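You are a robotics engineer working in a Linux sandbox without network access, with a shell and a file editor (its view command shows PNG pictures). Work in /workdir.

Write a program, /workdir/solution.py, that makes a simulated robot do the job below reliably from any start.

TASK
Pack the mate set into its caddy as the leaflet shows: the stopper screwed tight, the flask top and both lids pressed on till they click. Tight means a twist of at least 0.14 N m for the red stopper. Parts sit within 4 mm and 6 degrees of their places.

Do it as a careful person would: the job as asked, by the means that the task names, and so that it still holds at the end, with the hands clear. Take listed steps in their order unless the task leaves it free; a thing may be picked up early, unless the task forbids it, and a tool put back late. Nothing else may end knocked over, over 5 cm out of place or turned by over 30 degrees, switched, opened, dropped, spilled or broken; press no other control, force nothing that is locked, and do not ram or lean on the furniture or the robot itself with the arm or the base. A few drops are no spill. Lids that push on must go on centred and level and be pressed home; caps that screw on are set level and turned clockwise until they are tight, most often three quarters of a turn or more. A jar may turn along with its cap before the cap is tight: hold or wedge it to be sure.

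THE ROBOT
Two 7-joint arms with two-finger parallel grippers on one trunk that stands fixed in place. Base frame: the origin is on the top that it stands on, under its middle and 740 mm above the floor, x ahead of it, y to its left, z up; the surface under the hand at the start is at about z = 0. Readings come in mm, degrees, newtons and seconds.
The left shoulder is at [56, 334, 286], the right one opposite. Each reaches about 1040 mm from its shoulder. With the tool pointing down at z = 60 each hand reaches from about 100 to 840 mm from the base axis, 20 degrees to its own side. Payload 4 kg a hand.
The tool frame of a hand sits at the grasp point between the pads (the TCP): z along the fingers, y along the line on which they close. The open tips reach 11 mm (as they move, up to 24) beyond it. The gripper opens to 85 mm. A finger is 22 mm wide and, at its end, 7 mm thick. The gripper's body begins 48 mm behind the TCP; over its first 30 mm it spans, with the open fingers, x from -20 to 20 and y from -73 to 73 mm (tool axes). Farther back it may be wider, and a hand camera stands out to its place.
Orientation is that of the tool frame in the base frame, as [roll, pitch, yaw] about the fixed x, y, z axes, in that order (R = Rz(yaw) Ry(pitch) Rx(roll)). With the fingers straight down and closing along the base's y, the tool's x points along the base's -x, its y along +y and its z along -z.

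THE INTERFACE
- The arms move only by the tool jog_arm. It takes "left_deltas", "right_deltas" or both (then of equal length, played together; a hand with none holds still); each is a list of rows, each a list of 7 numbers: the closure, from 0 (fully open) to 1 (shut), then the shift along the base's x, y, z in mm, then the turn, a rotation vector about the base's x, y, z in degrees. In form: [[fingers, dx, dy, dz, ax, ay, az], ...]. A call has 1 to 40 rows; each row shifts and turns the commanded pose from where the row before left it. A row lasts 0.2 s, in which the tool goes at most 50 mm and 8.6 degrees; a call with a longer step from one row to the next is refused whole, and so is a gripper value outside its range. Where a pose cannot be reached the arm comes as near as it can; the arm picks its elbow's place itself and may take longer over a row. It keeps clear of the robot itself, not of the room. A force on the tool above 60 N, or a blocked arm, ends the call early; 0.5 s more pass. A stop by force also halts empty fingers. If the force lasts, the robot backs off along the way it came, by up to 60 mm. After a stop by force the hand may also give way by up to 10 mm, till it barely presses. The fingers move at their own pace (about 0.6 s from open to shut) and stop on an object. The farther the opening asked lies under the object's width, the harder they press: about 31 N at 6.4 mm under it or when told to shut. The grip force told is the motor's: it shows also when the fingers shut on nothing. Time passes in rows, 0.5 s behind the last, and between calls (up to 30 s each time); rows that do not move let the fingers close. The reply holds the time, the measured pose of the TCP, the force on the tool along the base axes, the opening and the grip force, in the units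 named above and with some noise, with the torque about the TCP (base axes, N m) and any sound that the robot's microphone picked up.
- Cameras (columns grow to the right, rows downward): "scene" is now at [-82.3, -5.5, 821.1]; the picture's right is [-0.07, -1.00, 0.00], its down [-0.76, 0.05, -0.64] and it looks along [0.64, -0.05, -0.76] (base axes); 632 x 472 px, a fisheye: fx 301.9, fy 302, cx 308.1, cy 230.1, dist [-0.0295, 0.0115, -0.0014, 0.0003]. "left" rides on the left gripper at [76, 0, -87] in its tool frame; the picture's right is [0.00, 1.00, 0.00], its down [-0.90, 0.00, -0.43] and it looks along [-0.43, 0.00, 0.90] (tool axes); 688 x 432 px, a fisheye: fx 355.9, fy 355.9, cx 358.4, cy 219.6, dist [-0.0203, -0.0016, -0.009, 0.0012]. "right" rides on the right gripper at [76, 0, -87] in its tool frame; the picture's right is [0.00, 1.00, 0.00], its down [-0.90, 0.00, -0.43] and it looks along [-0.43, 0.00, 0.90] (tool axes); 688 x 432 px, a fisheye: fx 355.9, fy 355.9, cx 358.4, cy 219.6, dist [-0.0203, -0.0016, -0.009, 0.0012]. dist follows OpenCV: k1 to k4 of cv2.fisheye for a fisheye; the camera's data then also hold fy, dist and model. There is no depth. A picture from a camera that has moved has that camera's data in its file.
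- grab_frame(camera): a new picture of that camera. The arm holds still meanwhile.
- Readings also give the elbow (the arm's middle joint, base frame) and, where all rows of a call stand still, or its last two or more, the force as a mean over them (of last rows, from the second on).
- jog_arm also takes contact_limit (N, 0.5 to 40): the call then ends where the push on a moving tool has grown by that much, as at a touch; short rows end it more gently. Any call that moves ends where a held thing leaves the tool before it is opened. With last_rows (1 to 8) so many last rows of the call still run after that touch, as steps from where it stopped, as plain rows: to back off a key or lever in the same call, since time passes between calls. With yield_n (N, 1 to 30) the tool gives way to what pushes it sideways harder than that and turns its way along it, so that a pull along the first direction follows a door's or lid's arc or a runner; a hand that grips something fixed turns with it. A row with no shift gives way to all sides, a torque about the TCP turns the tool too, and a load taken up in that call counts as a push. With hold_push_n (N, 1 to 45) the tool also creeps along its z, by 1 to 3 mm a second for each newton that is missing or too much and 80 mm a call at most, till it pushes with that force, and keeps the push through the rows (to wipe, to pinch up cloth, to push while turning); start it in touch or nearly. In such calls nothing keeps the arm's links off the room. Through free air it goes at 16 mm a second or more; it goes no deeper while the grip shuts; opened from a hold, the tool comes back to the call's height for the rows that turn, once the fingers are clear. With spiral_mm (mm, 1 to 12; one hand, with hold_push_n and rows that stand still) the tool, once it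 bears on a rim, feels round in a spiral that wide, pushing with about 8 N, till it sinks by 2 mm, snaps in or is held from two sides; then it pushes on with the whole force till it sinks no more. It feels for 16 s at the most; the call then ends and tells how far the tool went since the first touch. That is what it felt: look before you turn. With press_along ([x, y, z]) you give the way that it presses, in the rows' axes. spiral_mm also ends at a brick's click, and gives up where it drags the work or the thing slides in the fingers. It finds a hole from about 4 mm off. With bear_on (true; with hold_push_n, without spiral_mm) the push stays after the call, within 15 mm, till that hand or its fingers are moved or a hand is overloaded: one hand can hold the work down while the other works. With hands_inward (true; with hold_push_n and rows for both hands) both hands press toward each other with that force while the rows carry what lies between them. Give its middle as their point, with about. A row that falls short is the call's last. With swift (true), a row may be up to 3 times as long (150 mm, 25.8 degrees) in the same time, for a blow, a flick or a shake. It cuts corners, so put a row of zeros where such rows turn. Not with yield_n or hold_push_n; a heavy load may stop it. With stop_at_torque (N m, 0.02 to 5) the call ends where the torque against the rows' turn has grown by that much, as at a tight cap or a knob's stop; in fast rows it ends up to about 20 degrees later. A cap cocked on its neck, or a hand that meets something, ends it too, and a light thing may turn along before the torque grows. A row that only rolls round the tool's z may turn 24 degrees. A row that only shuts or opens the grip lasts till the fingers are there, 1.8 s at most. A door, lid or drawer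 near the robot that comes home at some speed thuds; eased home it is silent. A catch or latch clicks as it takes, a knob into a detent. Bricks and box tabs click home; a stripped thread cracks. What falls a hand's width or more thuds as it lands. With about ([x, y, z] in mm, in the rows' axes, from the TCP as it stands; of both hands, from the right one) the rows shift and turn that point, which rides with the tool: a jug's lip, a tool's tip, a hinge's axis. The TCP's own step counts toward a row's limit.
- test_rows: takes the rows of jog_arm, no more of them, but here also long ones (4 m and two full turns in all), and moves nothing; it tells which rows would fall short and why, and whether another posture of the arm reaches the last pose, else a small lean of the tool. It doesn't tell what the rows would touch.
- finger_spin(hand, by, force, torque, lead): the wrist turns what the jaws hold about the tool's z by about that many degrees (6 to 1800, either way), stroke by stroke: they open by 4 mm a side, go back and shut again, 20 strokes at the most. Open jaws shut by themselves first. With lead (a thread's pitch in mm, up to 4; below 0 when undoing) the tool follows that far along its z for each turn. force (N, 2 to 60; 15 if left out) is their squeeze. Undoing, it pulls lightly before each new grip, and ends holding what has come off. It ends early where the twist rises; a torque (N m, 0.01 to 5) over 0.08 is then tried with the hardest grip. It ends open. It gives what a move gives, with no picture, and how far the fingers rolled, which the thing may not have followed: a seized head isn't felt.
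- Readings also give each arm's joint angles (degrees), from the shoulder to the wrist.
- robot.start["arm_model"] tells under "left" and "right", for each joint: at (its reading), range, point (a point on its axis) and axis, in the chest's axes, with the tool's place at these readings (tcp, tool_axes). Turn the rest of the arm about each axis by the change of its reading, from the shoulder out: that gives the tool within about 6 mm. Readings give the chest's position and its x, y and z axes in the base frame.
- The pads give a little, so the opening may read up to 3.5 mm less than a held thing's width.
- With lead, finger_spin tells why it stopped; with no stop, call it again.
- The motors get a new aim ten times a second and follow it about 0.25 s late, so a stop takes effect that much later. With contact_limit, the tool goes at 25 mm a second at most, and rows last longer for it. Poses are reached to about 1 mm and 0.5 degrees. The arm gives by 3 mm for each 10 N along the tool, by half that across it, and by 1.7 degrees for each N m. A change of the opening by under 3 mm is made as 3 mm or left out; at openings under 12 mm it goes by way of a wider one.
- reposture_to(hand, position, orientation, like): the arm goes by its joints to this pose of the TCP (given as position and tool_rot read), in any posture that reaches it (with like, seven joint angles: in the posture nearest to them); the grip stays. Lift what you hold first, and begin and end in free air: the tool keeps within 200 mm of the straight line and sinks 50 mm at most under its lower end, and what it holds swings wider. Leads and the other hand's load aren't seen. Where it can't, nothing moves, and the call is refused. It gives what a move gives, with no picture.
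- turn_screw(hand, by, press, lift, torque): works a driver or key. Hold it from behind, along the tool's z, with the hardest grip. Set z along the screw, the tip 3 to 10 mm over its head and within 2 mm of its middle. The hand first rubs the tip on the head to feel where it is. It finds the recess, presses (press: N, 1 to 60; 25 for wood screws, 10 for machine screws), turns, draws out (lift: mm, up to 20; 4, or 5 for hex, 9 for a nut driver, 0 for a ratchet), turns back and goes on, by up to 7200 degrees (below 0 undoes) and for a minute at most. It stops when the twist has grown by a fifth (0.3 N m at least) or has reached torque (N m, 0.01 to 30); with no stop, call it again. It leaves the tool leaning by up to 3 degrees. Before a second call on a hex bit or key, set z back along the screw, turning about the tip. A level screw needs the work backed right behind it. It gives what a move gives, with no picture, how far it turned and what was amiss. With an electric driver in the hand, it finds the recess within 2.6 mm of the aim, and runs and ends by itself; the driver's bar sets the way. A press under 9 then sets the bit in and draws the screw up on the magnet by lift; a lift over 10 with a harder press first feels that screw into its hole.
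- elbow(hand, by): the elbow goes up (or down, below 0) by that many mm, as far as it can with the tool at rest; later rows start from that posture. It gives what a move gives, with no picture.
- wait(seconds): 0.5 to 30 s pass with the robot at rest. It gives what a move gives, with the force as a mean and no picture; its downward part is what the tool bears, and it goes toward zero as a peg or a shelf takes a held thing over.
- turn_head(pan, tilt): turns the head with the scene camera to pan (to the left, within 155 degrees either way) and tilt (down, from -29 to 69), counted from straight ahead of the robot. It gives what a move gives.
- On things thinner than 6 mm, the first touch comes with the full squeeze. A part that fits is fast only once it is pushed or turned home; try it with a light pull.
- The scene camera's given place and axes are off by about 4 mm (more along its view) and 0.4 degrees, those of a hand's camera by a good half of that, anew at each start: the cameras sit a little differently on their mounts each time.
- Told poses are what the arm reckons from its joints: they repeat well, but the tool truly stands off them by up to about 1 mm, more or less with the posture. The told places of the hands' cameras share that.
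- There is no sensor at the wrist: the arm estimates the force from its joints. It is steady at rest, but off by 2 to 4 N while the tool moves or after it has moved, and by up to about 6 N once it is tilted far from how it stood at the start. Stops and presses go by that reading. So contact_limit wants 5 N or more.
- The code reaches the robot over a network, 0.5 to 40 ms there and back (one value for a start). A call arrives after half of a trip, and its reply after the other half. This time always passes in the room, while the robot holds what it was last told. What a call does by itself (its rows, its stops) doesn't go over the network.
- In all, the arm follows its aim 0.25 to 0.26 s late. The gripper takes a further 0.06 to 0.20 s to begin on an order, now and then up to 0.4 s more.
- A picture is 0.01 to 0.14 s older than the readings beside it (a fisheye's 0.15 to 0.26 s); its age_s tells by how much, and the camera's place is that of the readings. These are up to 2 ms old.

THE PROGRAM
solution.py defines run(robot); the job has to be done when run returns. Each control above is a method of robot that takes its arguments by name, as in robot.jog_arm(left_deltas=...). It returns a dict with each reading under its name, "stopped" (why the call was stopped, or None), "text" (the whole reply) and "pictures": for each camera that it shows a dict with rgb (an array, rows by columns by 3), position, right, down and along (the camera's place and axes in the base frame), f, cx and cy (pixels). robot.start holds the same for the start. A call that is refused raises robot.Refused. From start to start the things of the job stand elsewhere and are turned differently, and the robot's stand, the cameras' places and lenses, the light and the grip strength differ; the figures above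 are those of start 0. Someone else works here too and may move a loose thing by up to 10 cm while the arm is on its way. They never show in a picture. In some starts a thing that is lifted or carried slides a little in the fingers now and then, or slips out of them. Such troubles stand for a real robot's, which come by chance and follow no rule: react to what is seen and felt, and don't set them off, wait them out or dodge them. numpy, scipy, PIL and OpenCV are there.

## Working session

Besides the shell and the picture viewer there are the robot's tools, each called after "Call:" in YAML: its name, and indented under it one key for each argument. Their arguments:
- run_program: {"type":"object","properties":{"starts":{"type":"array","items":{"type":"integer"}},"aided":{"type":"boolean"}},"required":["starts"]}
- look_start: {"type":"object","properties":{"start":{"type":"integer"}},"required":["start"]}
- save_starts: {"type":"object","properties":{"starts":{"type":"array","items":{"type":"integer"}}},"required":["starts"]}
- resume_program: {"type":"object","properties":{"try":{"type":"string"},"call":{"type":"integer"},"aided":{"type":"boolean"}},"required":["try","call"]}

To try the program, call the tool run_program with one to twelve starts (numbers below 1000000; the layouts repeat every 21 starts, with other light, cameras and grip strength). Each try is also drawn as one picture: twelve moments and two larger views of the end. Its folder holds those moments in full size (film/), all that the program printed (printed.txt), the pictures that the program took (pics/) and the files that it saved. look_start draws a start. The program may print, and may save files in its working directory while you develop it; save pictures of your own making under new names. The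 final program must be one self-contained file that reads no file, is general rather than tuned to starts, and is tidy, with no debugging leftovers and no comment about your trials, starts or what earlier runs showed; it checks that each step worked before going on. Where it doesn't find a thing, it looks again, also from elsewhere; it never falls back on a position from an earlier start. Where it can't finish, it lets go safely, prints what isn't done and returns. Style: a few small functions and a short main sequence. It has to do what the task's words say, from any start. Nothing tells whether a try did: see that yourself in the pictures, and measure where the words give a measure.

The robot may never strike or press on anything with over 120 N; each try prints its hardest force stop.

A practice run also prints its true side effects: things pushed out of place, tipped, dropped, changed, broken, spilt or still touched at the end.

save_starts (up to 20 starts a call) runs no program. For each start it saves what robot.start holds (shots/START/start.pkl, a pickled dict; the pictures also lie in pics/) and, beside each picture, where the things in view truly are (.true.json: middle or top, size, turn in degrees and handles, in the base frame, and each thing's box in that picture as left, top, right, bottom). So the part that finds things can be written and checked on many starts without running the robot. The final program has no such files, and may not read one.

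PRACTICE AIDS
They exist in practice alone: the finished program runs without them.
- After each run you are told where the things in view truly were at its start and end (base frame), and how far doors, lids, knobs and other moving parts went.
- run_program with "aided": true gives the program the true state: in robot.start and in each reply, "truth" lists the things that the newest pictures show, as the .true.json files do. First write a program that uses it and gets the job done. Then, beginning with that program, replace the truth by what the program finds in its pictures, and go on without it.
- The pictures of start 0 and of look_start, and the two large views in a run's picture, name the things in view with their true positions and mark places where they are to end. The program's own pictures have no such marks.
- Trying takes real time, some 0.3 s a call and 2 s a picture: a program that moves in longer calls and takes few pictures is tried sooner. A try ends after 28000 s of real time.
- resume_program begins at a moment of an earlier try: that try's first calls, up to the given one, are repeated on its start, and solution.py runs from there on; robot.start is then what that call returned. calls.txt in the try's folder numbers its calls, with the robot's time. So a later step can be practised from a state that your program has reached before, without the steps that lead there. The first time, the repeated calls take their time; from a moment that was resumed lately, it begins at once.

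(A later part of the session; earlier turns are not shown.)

```bash
cd /workdir && ls && wc -l src/*.py && cat src/a_geom.py src/b_arm.py
```

```text
base0.py
data
dev0.py
dev1.py
dev2.py
exp.sh
fake.py
kin.py
look1.py
mont.py
pics
runs
shots
solution.py
src
start0
t_col.py
t_geo.py
t_kin.py
t_opt.py
t_pock.py
t_prof.py
truthtab.py
util.py
v
   81 src/a_geom.py
   90 src/b_arm.py
  122 src/c_motion.py
  103 src/d_parts.py
   96 src/e_vision.py
  492 total
import cv2
import numpy as np
from scipy.spatial.transform import Rotation

UP = np.array([0.0, 0.0, 1.0])


# ---------------------------------------------------------------- geometry (mm, degrees, 4 x 4 poses)

def norm(v):
    return np.linalg.norm(v, axis=-1)


def unit(v):
    return v / np.maximum(norm(v), 1e-9)[..., None]


def angle(a, b):
    return np.degrees(np.arccos(np.clip((unit(a) * unit(b)).sum(-1), -1, 1)))


def pose(position=(0, 0, 0), axes=np.eye(3)):
    position = np.asarray(position, float)
    out = np.zeros(np.broadcast_shapes(position.shape[:-1], axes.shape[:-2]) + (4, 4))
    out[..., :3, :3], out[..., :3, 3], out[..., 3, 3] = axes, position, 1
    return out


def turn(axis, degrees):
    """Poses that turn about the x, y or z axis (0, 1, 2)."""
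    a, i, j = np.radians(degrees), (axis + 1) % 3, (axis + 2) % 3
    out = np.zeros(np.shape(a) + (4, 4)) + np.eye(4)
    out[..., i, i] = out[..., j, j] = np.cos(a)
    out[..., j, i], out[..., i, j] = np.sin(a), -np.sin(a)
    return out


def upright(position, axis=UP):
    """The pose at a position whose z lies along an axis, by the shortest turn."""
    axis = unit(np.asarray(axis, float))
    heading = np.degrees(np.arctan2(axis[..., 1], axis[..., 0]))
    return pose(position) @ turn(2, heading) @ turn(1, angle(axis, UP)) @ turn(2, -heading)


def apply(poses, points):
    return np.asarray(points, float) @ np.swapaxes(poses[..., :3, :3], -1, -2) + poses[..., None, :3, 3]


def shifted(poses, by):
    return pose(by) @ poses


def grid(*ranges):
    return [a.ravel() for a in np.meshgrid(*ranges, indexing="ij")]


class Solid:
    """A box (three half sizes) or a cylinder (radius, half height) around a pose."""

    def __init__(self, place, half, margin=0.0):
        self.place, self.half, self.margin = place, np.array(half, float), margin

    def distance(self, points):
        local = np.abs((points - self.place[:3, 3]) @ self.place[:3, :3])
        sides = [local[..., 0], local[..., 1]] if len(self.half) == 3 else [np.hypot(local[..., 0], local[..., 1])]
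        gaps = [side - half for side, half in zip(sides + [local[..., 2]], self.half)]
        outside = np.sqrt(sum(np.maximum(gap, 0) ** 2 for gap in gaps))
        return outside + np.minimum(np.maximum.reduce(gaps), 0) - self.margin


def rod(a, b, radius, margin=0.0):
    a, b = np.asarray(a, float), np.asarray(b, float)
    return Solid(upright((a + b) / 2, b - a), (radius, norm(b - a) / 2), margin)


def clearance(centres, radii, solids):
    """The least gap between each set of balls and the solids or the table."""
    least = (centres[..., 2] - radii).min(-1)
    for solid in solids:
        least = np.minimum(least, (solid.distance(centres) - radii).min(-1))
    return least


# ---------------------------------------------------------------- the arm's shape and reach

OPEN = 85.0
CAMERA = pose((76, 0, -87), np.array([[0, 1, 0], [-0.9026, 0, -0.4305], [-0.4305, 0, 0.9026]]).T)
TWISTS = np.array([0.0, -25, 25, -50, 50, -80, 80])


def tip_reach(width):
    """How far the finger tips stand beyond the TCP at an opening."""
    return np.sqrt(57.15 ** 2 - (width / 2 - 5) ** 2) - 32.1


def hand_balls(width):
    """Balls (x, y, z, radius in the tool frame) that fill the gripper and its camera."""
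    y, z = width / 2, tip_reach(width)
    knuckle = np.array([55 + 8 * min(1, width / 40), -63 - width * 0.28])
    half = [(x, y + 3.5, z - back, 3.5) for x in (-8, 0, 8) for back in (3, 10, 18, 26, 34)]
    half += [(x, y + 8, z - back, 5) for x in (-3, 3) for back in (11, 20, 30)]
    half += [(x, y + out, z - back, 8) for x in (-7, 7) for out, back in ((8, 44), (23, 50))]
    half += [(x, *(knuckle * t + (1 - t) * np.array([y + 24, z - 50])), 9) for x in (-6, 6) for t in (0.35, 0.7, 1)]
    half += [(x, 8 + y / 2, -60, 11) for x in (-9, 9)] + [(0, 24, -82, 21), (0, 45, -82, 14)]
    half += [(-44, 9, -94, 15), (-44, 9, -112, 15), (80, 8, -100, 19), (62, 30, -152, 20)]
    middle = [(x, 0, -60, 12) for x in (-8, 8)] + [(0, 0, -118, 38), (0, 0, -145, 42), (50, 0, -113, 12), (62, 0, -152, 20)]
    return np.array(half + [(x, -y, z, r) for x, y, z, r in half] + middle)


def wrap(degrees):
    return (degrees + 180) % 360 - 180


class Linkage:
    """An arm whose joints, when all read zero, turn about z, y, z, y, z, y and z."""

    def __init__(self, start, side):
        model, chest = start["arm_model"][side], pose(start["chest position"], np.array(start["chest axes"]).T)
        self.low, self.high = np.array(model["range"]).T
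        points, axes, back = [], [], chest
        for point, axis, reading in zip(model["point"], unit(np.array(model["axis"])), model["at"]):
            points.append(apply(back, [point])[0])
            axes.append(back[:3, :3] @ axis)
            undo = Rotation.from_rotvec(-reading * axis, degrees=True).as_matrix()
            back = back @ pose(point, undo) @ pose(-np.array(point))
        tool = back @ pose(model["tcp"], np.array(model["tool_axes"]).T)
        self.signs = np.sign(np.sum(axes, 1))
        self.shoulder = np.r_[points[0][:2], points[1][2]]
        self.links = np.diff([self.shoulder, points[2], points[3], points[5]], axis=0)
        self.tool = pose(tool[:3, 3] - points[5], np.round(tool[:3, :3]))

    def frames(self, joints):
        """The elbow's and the wrist's place and the tool's pose."""
        a = np.moveaxis(joints * self.signs, -1, 0)
        upper = pose(self.shoulder) @ turn(2, a[0]) @ turn(1, a[1]) @ pose(self.links[0]) @ turn(2, a[2])
        elbow = upper @ pose(self.links[1])
        wrist = elbow @ turn(1, a[3]) @ pose(self.links[2])
        return elbow[..., :3, 3], wrist[..., :3, 3], wrist @ turn(2, a[4]) @ turn(1, a[5]) @ turn(2, a[6]) @ self.tool

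    def solve(self, tools, twist, bend):
        """Joint angles for tool poses, given joint 3 and the sign of joint 6; NaN where there are none."""
        hand = tools @ np.linalg.inv(self.tool)
        goal, (first, second, third) = hand[..., :3, 3] - self.shoulder, self.links
        roll = turn(2, twist * self.signs[2])
        upper = first @ roll[..., :3, :3] + second
        with np.errstate(invalid="ignore"):
            span = (norm(goal) ** 2 - norm(upper) ** 2 - third @ third) / 2 - upper[..., 1] * third[1]
            a4 = np.degrees(np.arctan2(upper[..., 0], upper[..., 2])
                            + np.arccos(span / third[2] / norm(upper[..., ::2])))
            arm = pose(first) @ roll @ pose(second) @ turn(1, a4) @ pose(third)
            tip = arm[..., :3, 3]
            a2 = np.degrees(np.arctan2(-tip[..., 0], tip[..., 2]) + np.arccos(goal[..., 2] / norm(tip[..., ::2])))
        arm = turn(1, a2) @ arm
        a1 = np.degrees(np.arctan2(goal[..., 1], goal[..., 0]) - np.arctan2(arm[..., 1, 3], arm[..., 0, 3]))
        rest = np.swapaxes((turn(2, a1) @ arm)[..., :3, :3], -1, -2) @ hand[..., :3, :3]
        a5 = np.degrees(np.arctan2(bend * rest[..., 1, 2], bend * rest[..., 0, 2]))
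        a6 = bend * np.degrees(np.arccos(np.clip(rest[..., 2, 2], -1, 1)))
        a7 = np.degrees(np.arctan2(bend * rest[..., 2, 1], -bend * rest[..., 2, 0]))
        return wrap(np.stack(np.broadcast_arrays(a1, a2, twist * self.signs[2], a4, a5, a6, a7), -1) * self.signs)

    def slack(self, joints):
        """Degrees left to the nearest joint limit; below zero where a posture can't be had."""
        return np.nan_to_num(np.minimum(joints - self.low, self.high - joints).min(-1), nan=-1.0)

    def limb_balls(self, joints):
        elbow, wrist, tool = self.frames(joints)
        flange = tool[..., :3, 3] - 185 * tool[..., :3, 2]
        spans = [(self.shoulder, elbow, 8), (elbow, wrist, 7), (wrist, flange, 4)]
        centres = [a + (b - a) * step / n for a, b, n in spans for step in range(1, n + 1)]
        radii = np.array([54] * 6 + [62, 68, 58] + [48] * 4 + [50, 56, 52, 46, 44, 44], float)
        return np.stack(centres, -2), radii, tool
```

```bash
cd /workdir && cat src/c_motion.py src/d_parts.py src/e_vision.py
```

```text
# ---------------------------------------------------------------- moving an arm

DOWN = turn(1, 180)
POLE = [rod((0, 0, 0), (0, 0, 130), 50), rod((-15, 0, 100), (-40, 0, 760), 40), rod((-70, 0, 740), (-70, 0, 880), 80)]
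LIMB_MARGIN, TRAVEL_MARGIN = 12.0, 18.0


class Setback(Exception):
    """A step didn't work, and may be tried afresh."""


class Arm(Linkage):
    def __init__(self, cell, side):
        super().__init__(cell.robot.start, side)
        self.cell, self.side = cell, side
        self.closure, self.load, self.grip = 0.0, None, None

    def read(self, what):
        return np.array(self.cell.reply[f"{self.side}_{what}"], float)

    @property
    def joints(self):
        return self.read("joint angles")

    @property
    def at(self):
        return pose(self.read("position"), Rotation.from_euler("xyz", self.read("tool_rot"), degrees=True).as_matrix())

    @property
    def other(self):
        return next(arm for arm in self.cell.arms if arm is not self)

    def solids(self):
        elbow, wrist, tool = self.frames(self.joints)
        return [rod(self.shoulder * (1, 1, 0), self.shoulder, 5, 55), rod(self.shoulder, elbow, 5, 70),
                rod(elbow, wrist, 5, 60), rod(wrist, apply(tool, [(0, 0, -120)])[0], 5, 50),
                Solid(tool @ pose((0, 0, -45)), (22, 73, 65), 10), Solid(tool @ pose((60, 0, -105)), (38, 52, 22), 10)]

    def limb_room(self, joints):
        centres, radii, _ = self.limb_balls(joints)
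        room = clearance(centres, radii, self.cell.tall_solids() + POLE + self.other.solids())
        own_base = clearance(centres[..., 12:, :], radii[12:], self.solids()[:1])
        return np.minimum(np.minimum(room, own_base) - LIMB_MARGIN, (centres[..., 0] + 260).min(-1))

    def hand_room(self, tools, balls, solids):
        centres = apply(tools, balls[:, :3])
        robot = clearance(centres + UP * 0, balls[:, 3], POLE + self.other.solids() + self.solids()[:1])
        return np.minimum(robot, clearance(centres, balls[:, 3], solids))

    def room(self, joints):
        balls = hand_balls(self.read("width"))
        if self.load:
            balls = np.r_[balls, self.load.balls(self.grip)]
        return np.minimum(self.limb_room(joints), self.hand_room(self.frames(joints)[2], balls, self.cell.solids()))

    def postures(self, paths):
        """For each path of tool poses, the handiest posture at each of its poses, and a cost (inf: none)."""
        twists, bends = grid(TWISTS, (1, -1))
        joints = self.solve(paths[:, None], twists[:, None], bends[:, None])
        slack = self.slack(joints).min(-1)
        smooth = np.abs(np.diff(joints, axis=-2, prepend=joints[..., :1, :])).max((-1, -2)) < 35
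        usable = (slack > 8) & smooth & (np.abs(joints[..., 5]).min(-1) > 8)
        room = np.full(slack.shape, -1.0)
        room[usable] = self.limb_room(joints[usable]).min(-1)
        effort = np.abs(joints[..., 0, :] - self.joints) @ (1, 1, 1, 1, 0.6, 0.6, 0.25)
        cost = (effort / 200 + np.abs(twists) / 100 + np.maximum(0, 25 - slack) / 12
                + np.maximum(0, 40 - room) / 25 + np.maximum(0, 25 - np.abs(joints[..., 5]).min(-1)) / 12)
        cost = np.where(room > 0, cost, np.inf)
        best = np.arange(len(paths)), cost.argmin(1)
        return joints[best], cost[best]

    def route(self, goal):
        """Postures that lead to the goal through free air, raising the arm no more than it takes."""
        here, dice = self.joints, np.random.default_rng(0)
        margin = min(TRAVEL_MARGIN, self.room(np.array([here, goal])).min() - 1.5)
        for attempt in range(80):
            lift = np.array([0, -1, 0, 0, 0, 0.8 * np.sign(here[5]), 0]) * (0, 5, 10, 16, 24, 32, 42, 55)[attempt % 8]
            vias = np.array([here, goal]) + lift + dice.normal(0, 4 * (attempt // 8), (2, 7))
            way = [here, *np.clip(vias, self.low + 4, self.high - 4), goal] if attempt else [here, goal]
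            if all(self.room(np.linspace(a, b, 3 + int(np.abs(b - a).sum() / 2))).min() >= margin
                   for a, b in zip(way, way[1:])):
                return way
        return None

    def travel(self, goal, tool=None):
        """Goes to a posture by the joints; False if there is no way."""
        way = self.route(goal)
        if way is None:
            return False
        stops = [q for a, b in zip(way, way[1:])
                 for q in np.linspace(a, b, 2 + int(np.abs((b - a) * (1, 1, 1, 1, .7, .7, .3)).max() / 40))[1:]]
        for stop in stops:
            target = tool if stop is stops[-1] and tool is not None else self.frames(stop)[2]
            try:
                self.do("reposture_to", hand=self.side, position=target[:3, 3].tolist(), like=stop.tolist(),
                        orientation=Rotation.from_matrix(target[:3, :3]).as_euler("xyz", degrees=True).tolist())
            except self.cell.robot.Refused as refusal:
                print("DBG refused", refusal, stop.round())
                return False
        return True

    def do(self, control, **arguments):
        self.cell.reply = getattr(self.cell.robot, control)(**arguments)
        return self.cell.reply

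    def jog(self, rows, **options):
        rows = [[self.closure, *map(float, row)] for row in rows]
        return self.do("jog_arm", **{f"{self.side}_deltas": rows}, **options)

    def slide(self, goal, step=20.0, **options):
        """Moves the tool straight to a pose."""
        here = self.at
        shift = goal[:3, 3] - here[:3, 3]
        spin = Rotation.from_matrix(goal[:3, :3] @ here[:3, :3].T).as_rotvec(degrees=True)
        count = int(min(38, 1 + max(norm(shift) / step, norm(spin) / 5)))
        return self.jog([np.r_[shift, spin] / count] * count + [np.zeros(6)] * 2, **options)

    def fingers(self, width):
        self.closure = float(np.clip(1 - width / OPEN, 0, 1))
        return self.jog([np.zeros(6)] * 3)


# ---------------------------------------------------------------- the things

def circle(radius, spacing=2.5):
    """Points on a circle round the z axis, and their tangents."""
    a = np.linspace(0, 2 * np.pi, max(8, int(2 * np.pi * radius / spacing)), endpoint=False)
    return radius * np.c_[np.cos(a), np.sin(a), 0 * a], np.c_[-np.sin(a), np.cos(a), 0 * a]


def polygon(corners, spacing=2.5):
    """Points along a closed polygon, and their tangents."""
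    corners = np.array(corners, float)
    sides = [np.linspace(a, b, int(norm(b - a) / spacing))[1:-1] for a, b in zip(corners, np.roll(corners, -1, 0))]
    return np.vstack(sides), np.vstack([np.gradient(side, axis=0) for side in sides]) / spacing


class Part:
    """A round part: its outline as (radius, height) from the foot up, and the circles that show on it."""

    def __init__(self, name, profile, rings):
        self.name, self.profile = name, np.array(profile, float)
        self.radius, self.height = self.profile.max(0)
        self.rings = rings
        self.place = None

    def radius_at(self, z):
        return np.interp(z, self.profile[:, 1], self.profile[:, 0], left=0, right=0)

    @property
    def middle(self):
        return apply(self.place, [UP * self.height / 2])[0]

    def solids(self, place=None):
        place = self.place if place is None else place
        radii, heights = self.profile.T
        wide = radii > 0.86 * self.radius
        spans = [(self.radius, heights[wide].min(), heights[wide].max()), (radii[~wide].max(initial=0), 0, self.height)]
        return [Solid(place @ pose(UP * (low + high) / 2), (r, (high - low) / 2)) for r, low, high in spans if r]

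    def balls(self, place):
        heights = np.linspace(2, self.height - 2, 2 + int(self.height / 16))
        rims = [circle(max(r - 2, 0.1), 12)[0] + UP * z for z, r in zip(heights, self.radius_at(heights))]
        return np.c_[apply(place, np.vstack(rims)), np.full(sum(map(len, rims)), 2.0)]

    def outline(self, eye):
        """The edge points that an eye sees, with their tangents; all in the part's own frame."""
        pieces = [(circle(r)[0] + UP * z, circle(r)[1]) for r, z in self.rings]
        radii, heights = self.profile.T
        slopes = np.diff(radii) / np.diff(heights)
        grazed = np.arccos(np.clip((radii[:-1] + slopes * (eye[2] - heights[:-1])) / max(norm(eye[:2]), 1e-6), -1, 1))
        for k, a in enumerate(grazed):
            corner = np.array([*self.profile[k], a])
            spans = [(corner, np.array([*self.profile[k + 1], a]))] if 0 < a < np.pi and abs(slopes[k]) < 2 else []
            if k and tuple(self.profile[k]) not in self.rings and abs(slopes[k - 1:k + 1]).max() < 2:
                spans.append((corner, np.array([*self.profile[k], grazed[k - 1]])))
            for start, end in spans:
                count = int(round(norm((end - start) * (1, 1, radii[k])) / 2.2))
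                r, z, off = (start + (end - start) * (np.arange(count)[:, None] + [[[0.5]], [[0.51]]]) / max(count, 1)).T
                for a in np.arctan2(eye[1], eye[0]) + np.array([off, -off]):
                    points = np.stack([r * np.cos(a), r * np.sin(a), z], -1)
                    pieces.append((points[:, 0], unit(points[:, 1] - points[:, 0])))
        points, tangents = (np.vstack(column) for column in zip(*pieces))
        rays = points[:, None] + unit(eye - points)[:, None] * (1.5 * 1.3 ** np.arange(18))[:, None]
        hidden = (norm(rays[..., :2]) < self.radius_at(rays[..., 2]) - 0.3).any(1)
        return points[~hidden], tangents[~hidden]


def make_parts():
    return [
        Part("flask", [(29, 0), (29, 140), (25, 140.1), (25, 147), (19, 149), (19, 165)],
             [(29, 0), (29, 140), (25, 140.1), (19, 165), (14.5, 165)]),
        Part("stopper", [(14, 0), (14, 12), (17.8, 12.1), (17.8, 29)], [(14, 0), (17.8, 12.1), (17.5, 29)]),
        Part("flask top", [(29, 0), (29, 50), (26, 53)], [(29, 0), (29, 50), (26, 53)]),
        Part("green tin", [(26, 0), (26, 88), (23.5, 88.1), (23.5, 100)], [(26, 0), (26, 88), (23.5, 100)]),
        Part("white tin", [(22, 0), (22, 73), (19.5, 73.1), (19.5, 85)], [(22, 0), (22, 73), (19.5, 85)]),
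        Part("green lid", [(27, 0), (27, 14), (7, 14.1), (8, 21), (8, 28)], [(27, 0), (27, 14), (7, 14.1), (7.5, 28)]),
        Part("white lid", [(23, 0), (23, 14), (7, 14.1), (8, 21), (8, 28)], [(23, 0), (23, 14), (7, 14.1), (7.5, 28)]),
        Part("gourd", [(20, 0), (28, 8), (32, 17), (33.5, 28), (32, 44), (26.5, 62), (26.5, 78)],
             [(20, 0), (26.5, 62), (26.5, 78), (22, 78)]),
        Part("straw", [(6, 0), (6, 32), (3.5, 35), (3.5, 114), (5.7, 116), (5.7, 133), (3.5, 135), (3.5, 168)],
             [(3.5, 168), (5.7, 116), (5.7, 133)]),
        Part("brush", [(4.5, 0), (4.5, 50), (1.5, 50.1), (1.5, 110), (6, 114), (6, 150)], [(4.5, 50), (6, 114), (5.5, 150)]),
    ]


class Caddy:
    HALF = np.array([148.0, 55.0, 23.0])
    POCKETS = {"flask": (-108, 8, 29.9), "green tin": (-36, 12, 26.9), "white tin": (30, 16, 22.8),
               "gourd": (102, 6, 34.2), "straw": (-2, -38, 6.8), "brush": (58, -38, 5.3)}
    name, height = "caddy", 46.0

    def __init__(self):
        self.place = None

    def solids(self):
        return [Solid(self.place @ pose(UP * self.HALF[2]), self.HALF)]

    def outline(self, eye):
        pieces = [polygon(self.HALF * [(-1, -1, 0), (1, -1, 0), (1, 1, 0), (-1, 1, 0)], 4)]
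        pieces += [(circle(r)[0] + (x, y, 0), circle(r)[1]) for x, y, r in self.POCKETS.values()]
        points, tangents = (np.vstack(column) for column in zip(*pieces))
        return points + UP * self.height, tangents


# ---------------------------------------------------------------- measuring by edges

class View:
    """A fisheye picture, the pose it was taken from and the balls (camera frame) that block its sight."""

    def __init__(self, picture, place, blockers=np.zeros((0, 4))):
        self.place, self.blockers = place, blockers
        self.rgb = picture["rgb"]
        self.focal, self.centre = np.array([picture["f"], picture["fy"]]), np.array([picture["cx"], picture["cy"]])
        self.bend = np.r_[picture["dist"][::-1], 1]
        lab = cv2.cvtColor(self.rgb.astype(np.float32) / 255, cv2.COLOR_RGB2Lab)
        self.lab = cv2.GaussianBlur(lab, (0, 0), 0.7)
        self.grain = max(0.35, np.percentile(norm(np.diff(self.lab[::3, 100:-100], axis=1)), 35))

    def local(self, points):
        return (points - self.place[:3, 3]) @ self.place[:3, :3]

    def pixels(self, local):
        off = np.maximum(np.hypot(local[..., 0], local[..., 1]), 1e-6)
        theta = np.arctan2(off, local[..., 2])
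        return self.centre + self.focal * local[..., :2] * (theta * np.polyval(self.bend, theta ** 2) / off)[..., None]

    def project(self, points):
        return self.pixels(self.local(points))

    def sees(self, points, solids=()):
        local = self.local(points)
        pixels, size = self.pixels(local), np.array(self.rgb.shape[1::-1])
        seen = (pixels > 4).all(-1) & (pixels < size - 5).all(-1) & (local[..., 2] > 0.56 * norm(local))
        along = np.minimum(unit(local) @ self.blockers[:, :3].T, norm(local)[..., None])
        seen &= (norm(self.blockers[:, :3]) ** 2 - along ** 2 > (self.blockers[:, 3] + 2.5) ** 2).all(-1)
        rays = points[..., None, :] + unit(self.place[:3, 3] - points)[..., None, :] * np.arange(2.0, 300, 9)[:, None]
        for solid in solids:
            seen &= solid.distance(rays).min(-1) > 1.5
        return seen

    def sample(self, image, pixels):
        flat = pixels.reshape(len(pixels), -1, 2).astype(np.float32)
        found = cv2.remap(image, flat, None, cv2.INTER_LINEAR, borderMode=cv2.BORDER_REPLICATE)
        return found.reshape(pixels.shape[:-1] + image.shape[2:])

    def edges_across(self, pixels, normals, reach):
        """The offsets along each normal at which there is an edge, and how sure each is (0 to 1)."""
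        steps = np.arange(-reach - 1, reach + 1.1, 0.5)
        lines = pixels[:, None, None] + normals[:, None, None] * steps[:, None, None]
        lines = lines + (normals[:, ::-1] * (1, -1))[:, None, None] * np.array([-1.3, 0, 1.3])[:, None]
        colours = self.sample(self.lab, lines).mean(2)
        slope = norm(colours[:, 2:] - colours[:, :-2]) / self.grain
        before, at, after = slope[:, :-2], slope[:, 1:-1], slope[:, 2:]
        peak = (at >= before) & (at > after)
        offsets = steps[2:-2] + 0.25 * np.where(peak, (before - after) / np.minimum(before - 2 * at + after, -1e-6), 0)
        strong = np.maximum(at - 1.2, 0)
        return offsets, peak * strong / (strong + 2.5)


def nudge(amounts):
    """The pose for a small shift (mm) and turn (degrees)."""
    return pose(amounts[..., :3], Rotation.from_rotvec(amounts[..., 3:], degrees=True).as_matrix())


def fit(thing, place, views, give, solids=(), frame=None, mount_give=0.0, blurs=(6, 4, 2.5, 1.5, 1.0, 0.7)):
    """Moves a thing's outline onto the edges in the views.

    give: how far it may shift and turn along the axes of frame (else the base's, at its middle);
    mount_give: the same for the camera. Gives the pose, the camera's correction and the share of the outline met.
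    """
    frame = pose(apply(place, [UP * thing.height / 2])[0]) if frame is None else frame
    scale, inner = np.r_[give, np.zeros(6) + mount_give], np.linalg.inv(frame) @ place
    state, probes = np.zeros(12), np.r_[np.zeros((1, 12)), np.eye(12) * 0.01]
    for blur in blurs:
        for _ in range(2):
            amounts = (state + probes) * scale
            places, mounts = frame @ nudge(amounts[:, :6]) @ inner, nudge(amounts[:, 6:])
            rows, misses, weights, met = [np.eye(12)], [-state], [np.ones(12)], []
            for view in views:
                to_camera = np.linalg.inv(view.place @ mounts) @ places
                points, tangents = thing.outline(np.linalg.inv(to_camera[0])[:3, 3])
                seen = view.sees(apply(places[0], points), solids)
                if seen.sum() < 8:
                    continue
                pixels = view.pixels(apply(to_camera, points[seen]))
                along = view.pixels(apply(to_camera[0], (points + tangents)[seen])) - pixels[0]
                normals, length = unit(along[:, ::-1] * (1, -1)), np.minimum(norm(along), 1.0)
                offsets, sure = view.edges_across(pixels[0], normals, int(2.5 * blur + 1))
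                pull = sure * np.exp(-0.5 * (offsets / blur) ** 2)
                pick = np.arange(len(pull)), pull.argmax(1)
                rows.append(((pixels[1:] - pixels[0]) * normals).sum(-1).T / 0.01)
                misses.append(offsets[pick])
                weights.append(pull[pick] * length / (2 * blur) ** 2)
                met.append((np.sum(np.minimum(2 * pull[pick], 1) * length), length.sum()))
            rows, misses, weights = np.vstack(rows), np.concatenate(misses), np.concatenate(weights)
            state += np.linalg.solve(rows.T * weights @ rows, rows.T @ (weights * misses))
    hits, total = np.sum(met + [(0, 10)], 0)
    return frame @ nudge(state[:6] * scale[:6]) @ inner, nudge(state[6:] * scale[6:]), hits / total
```

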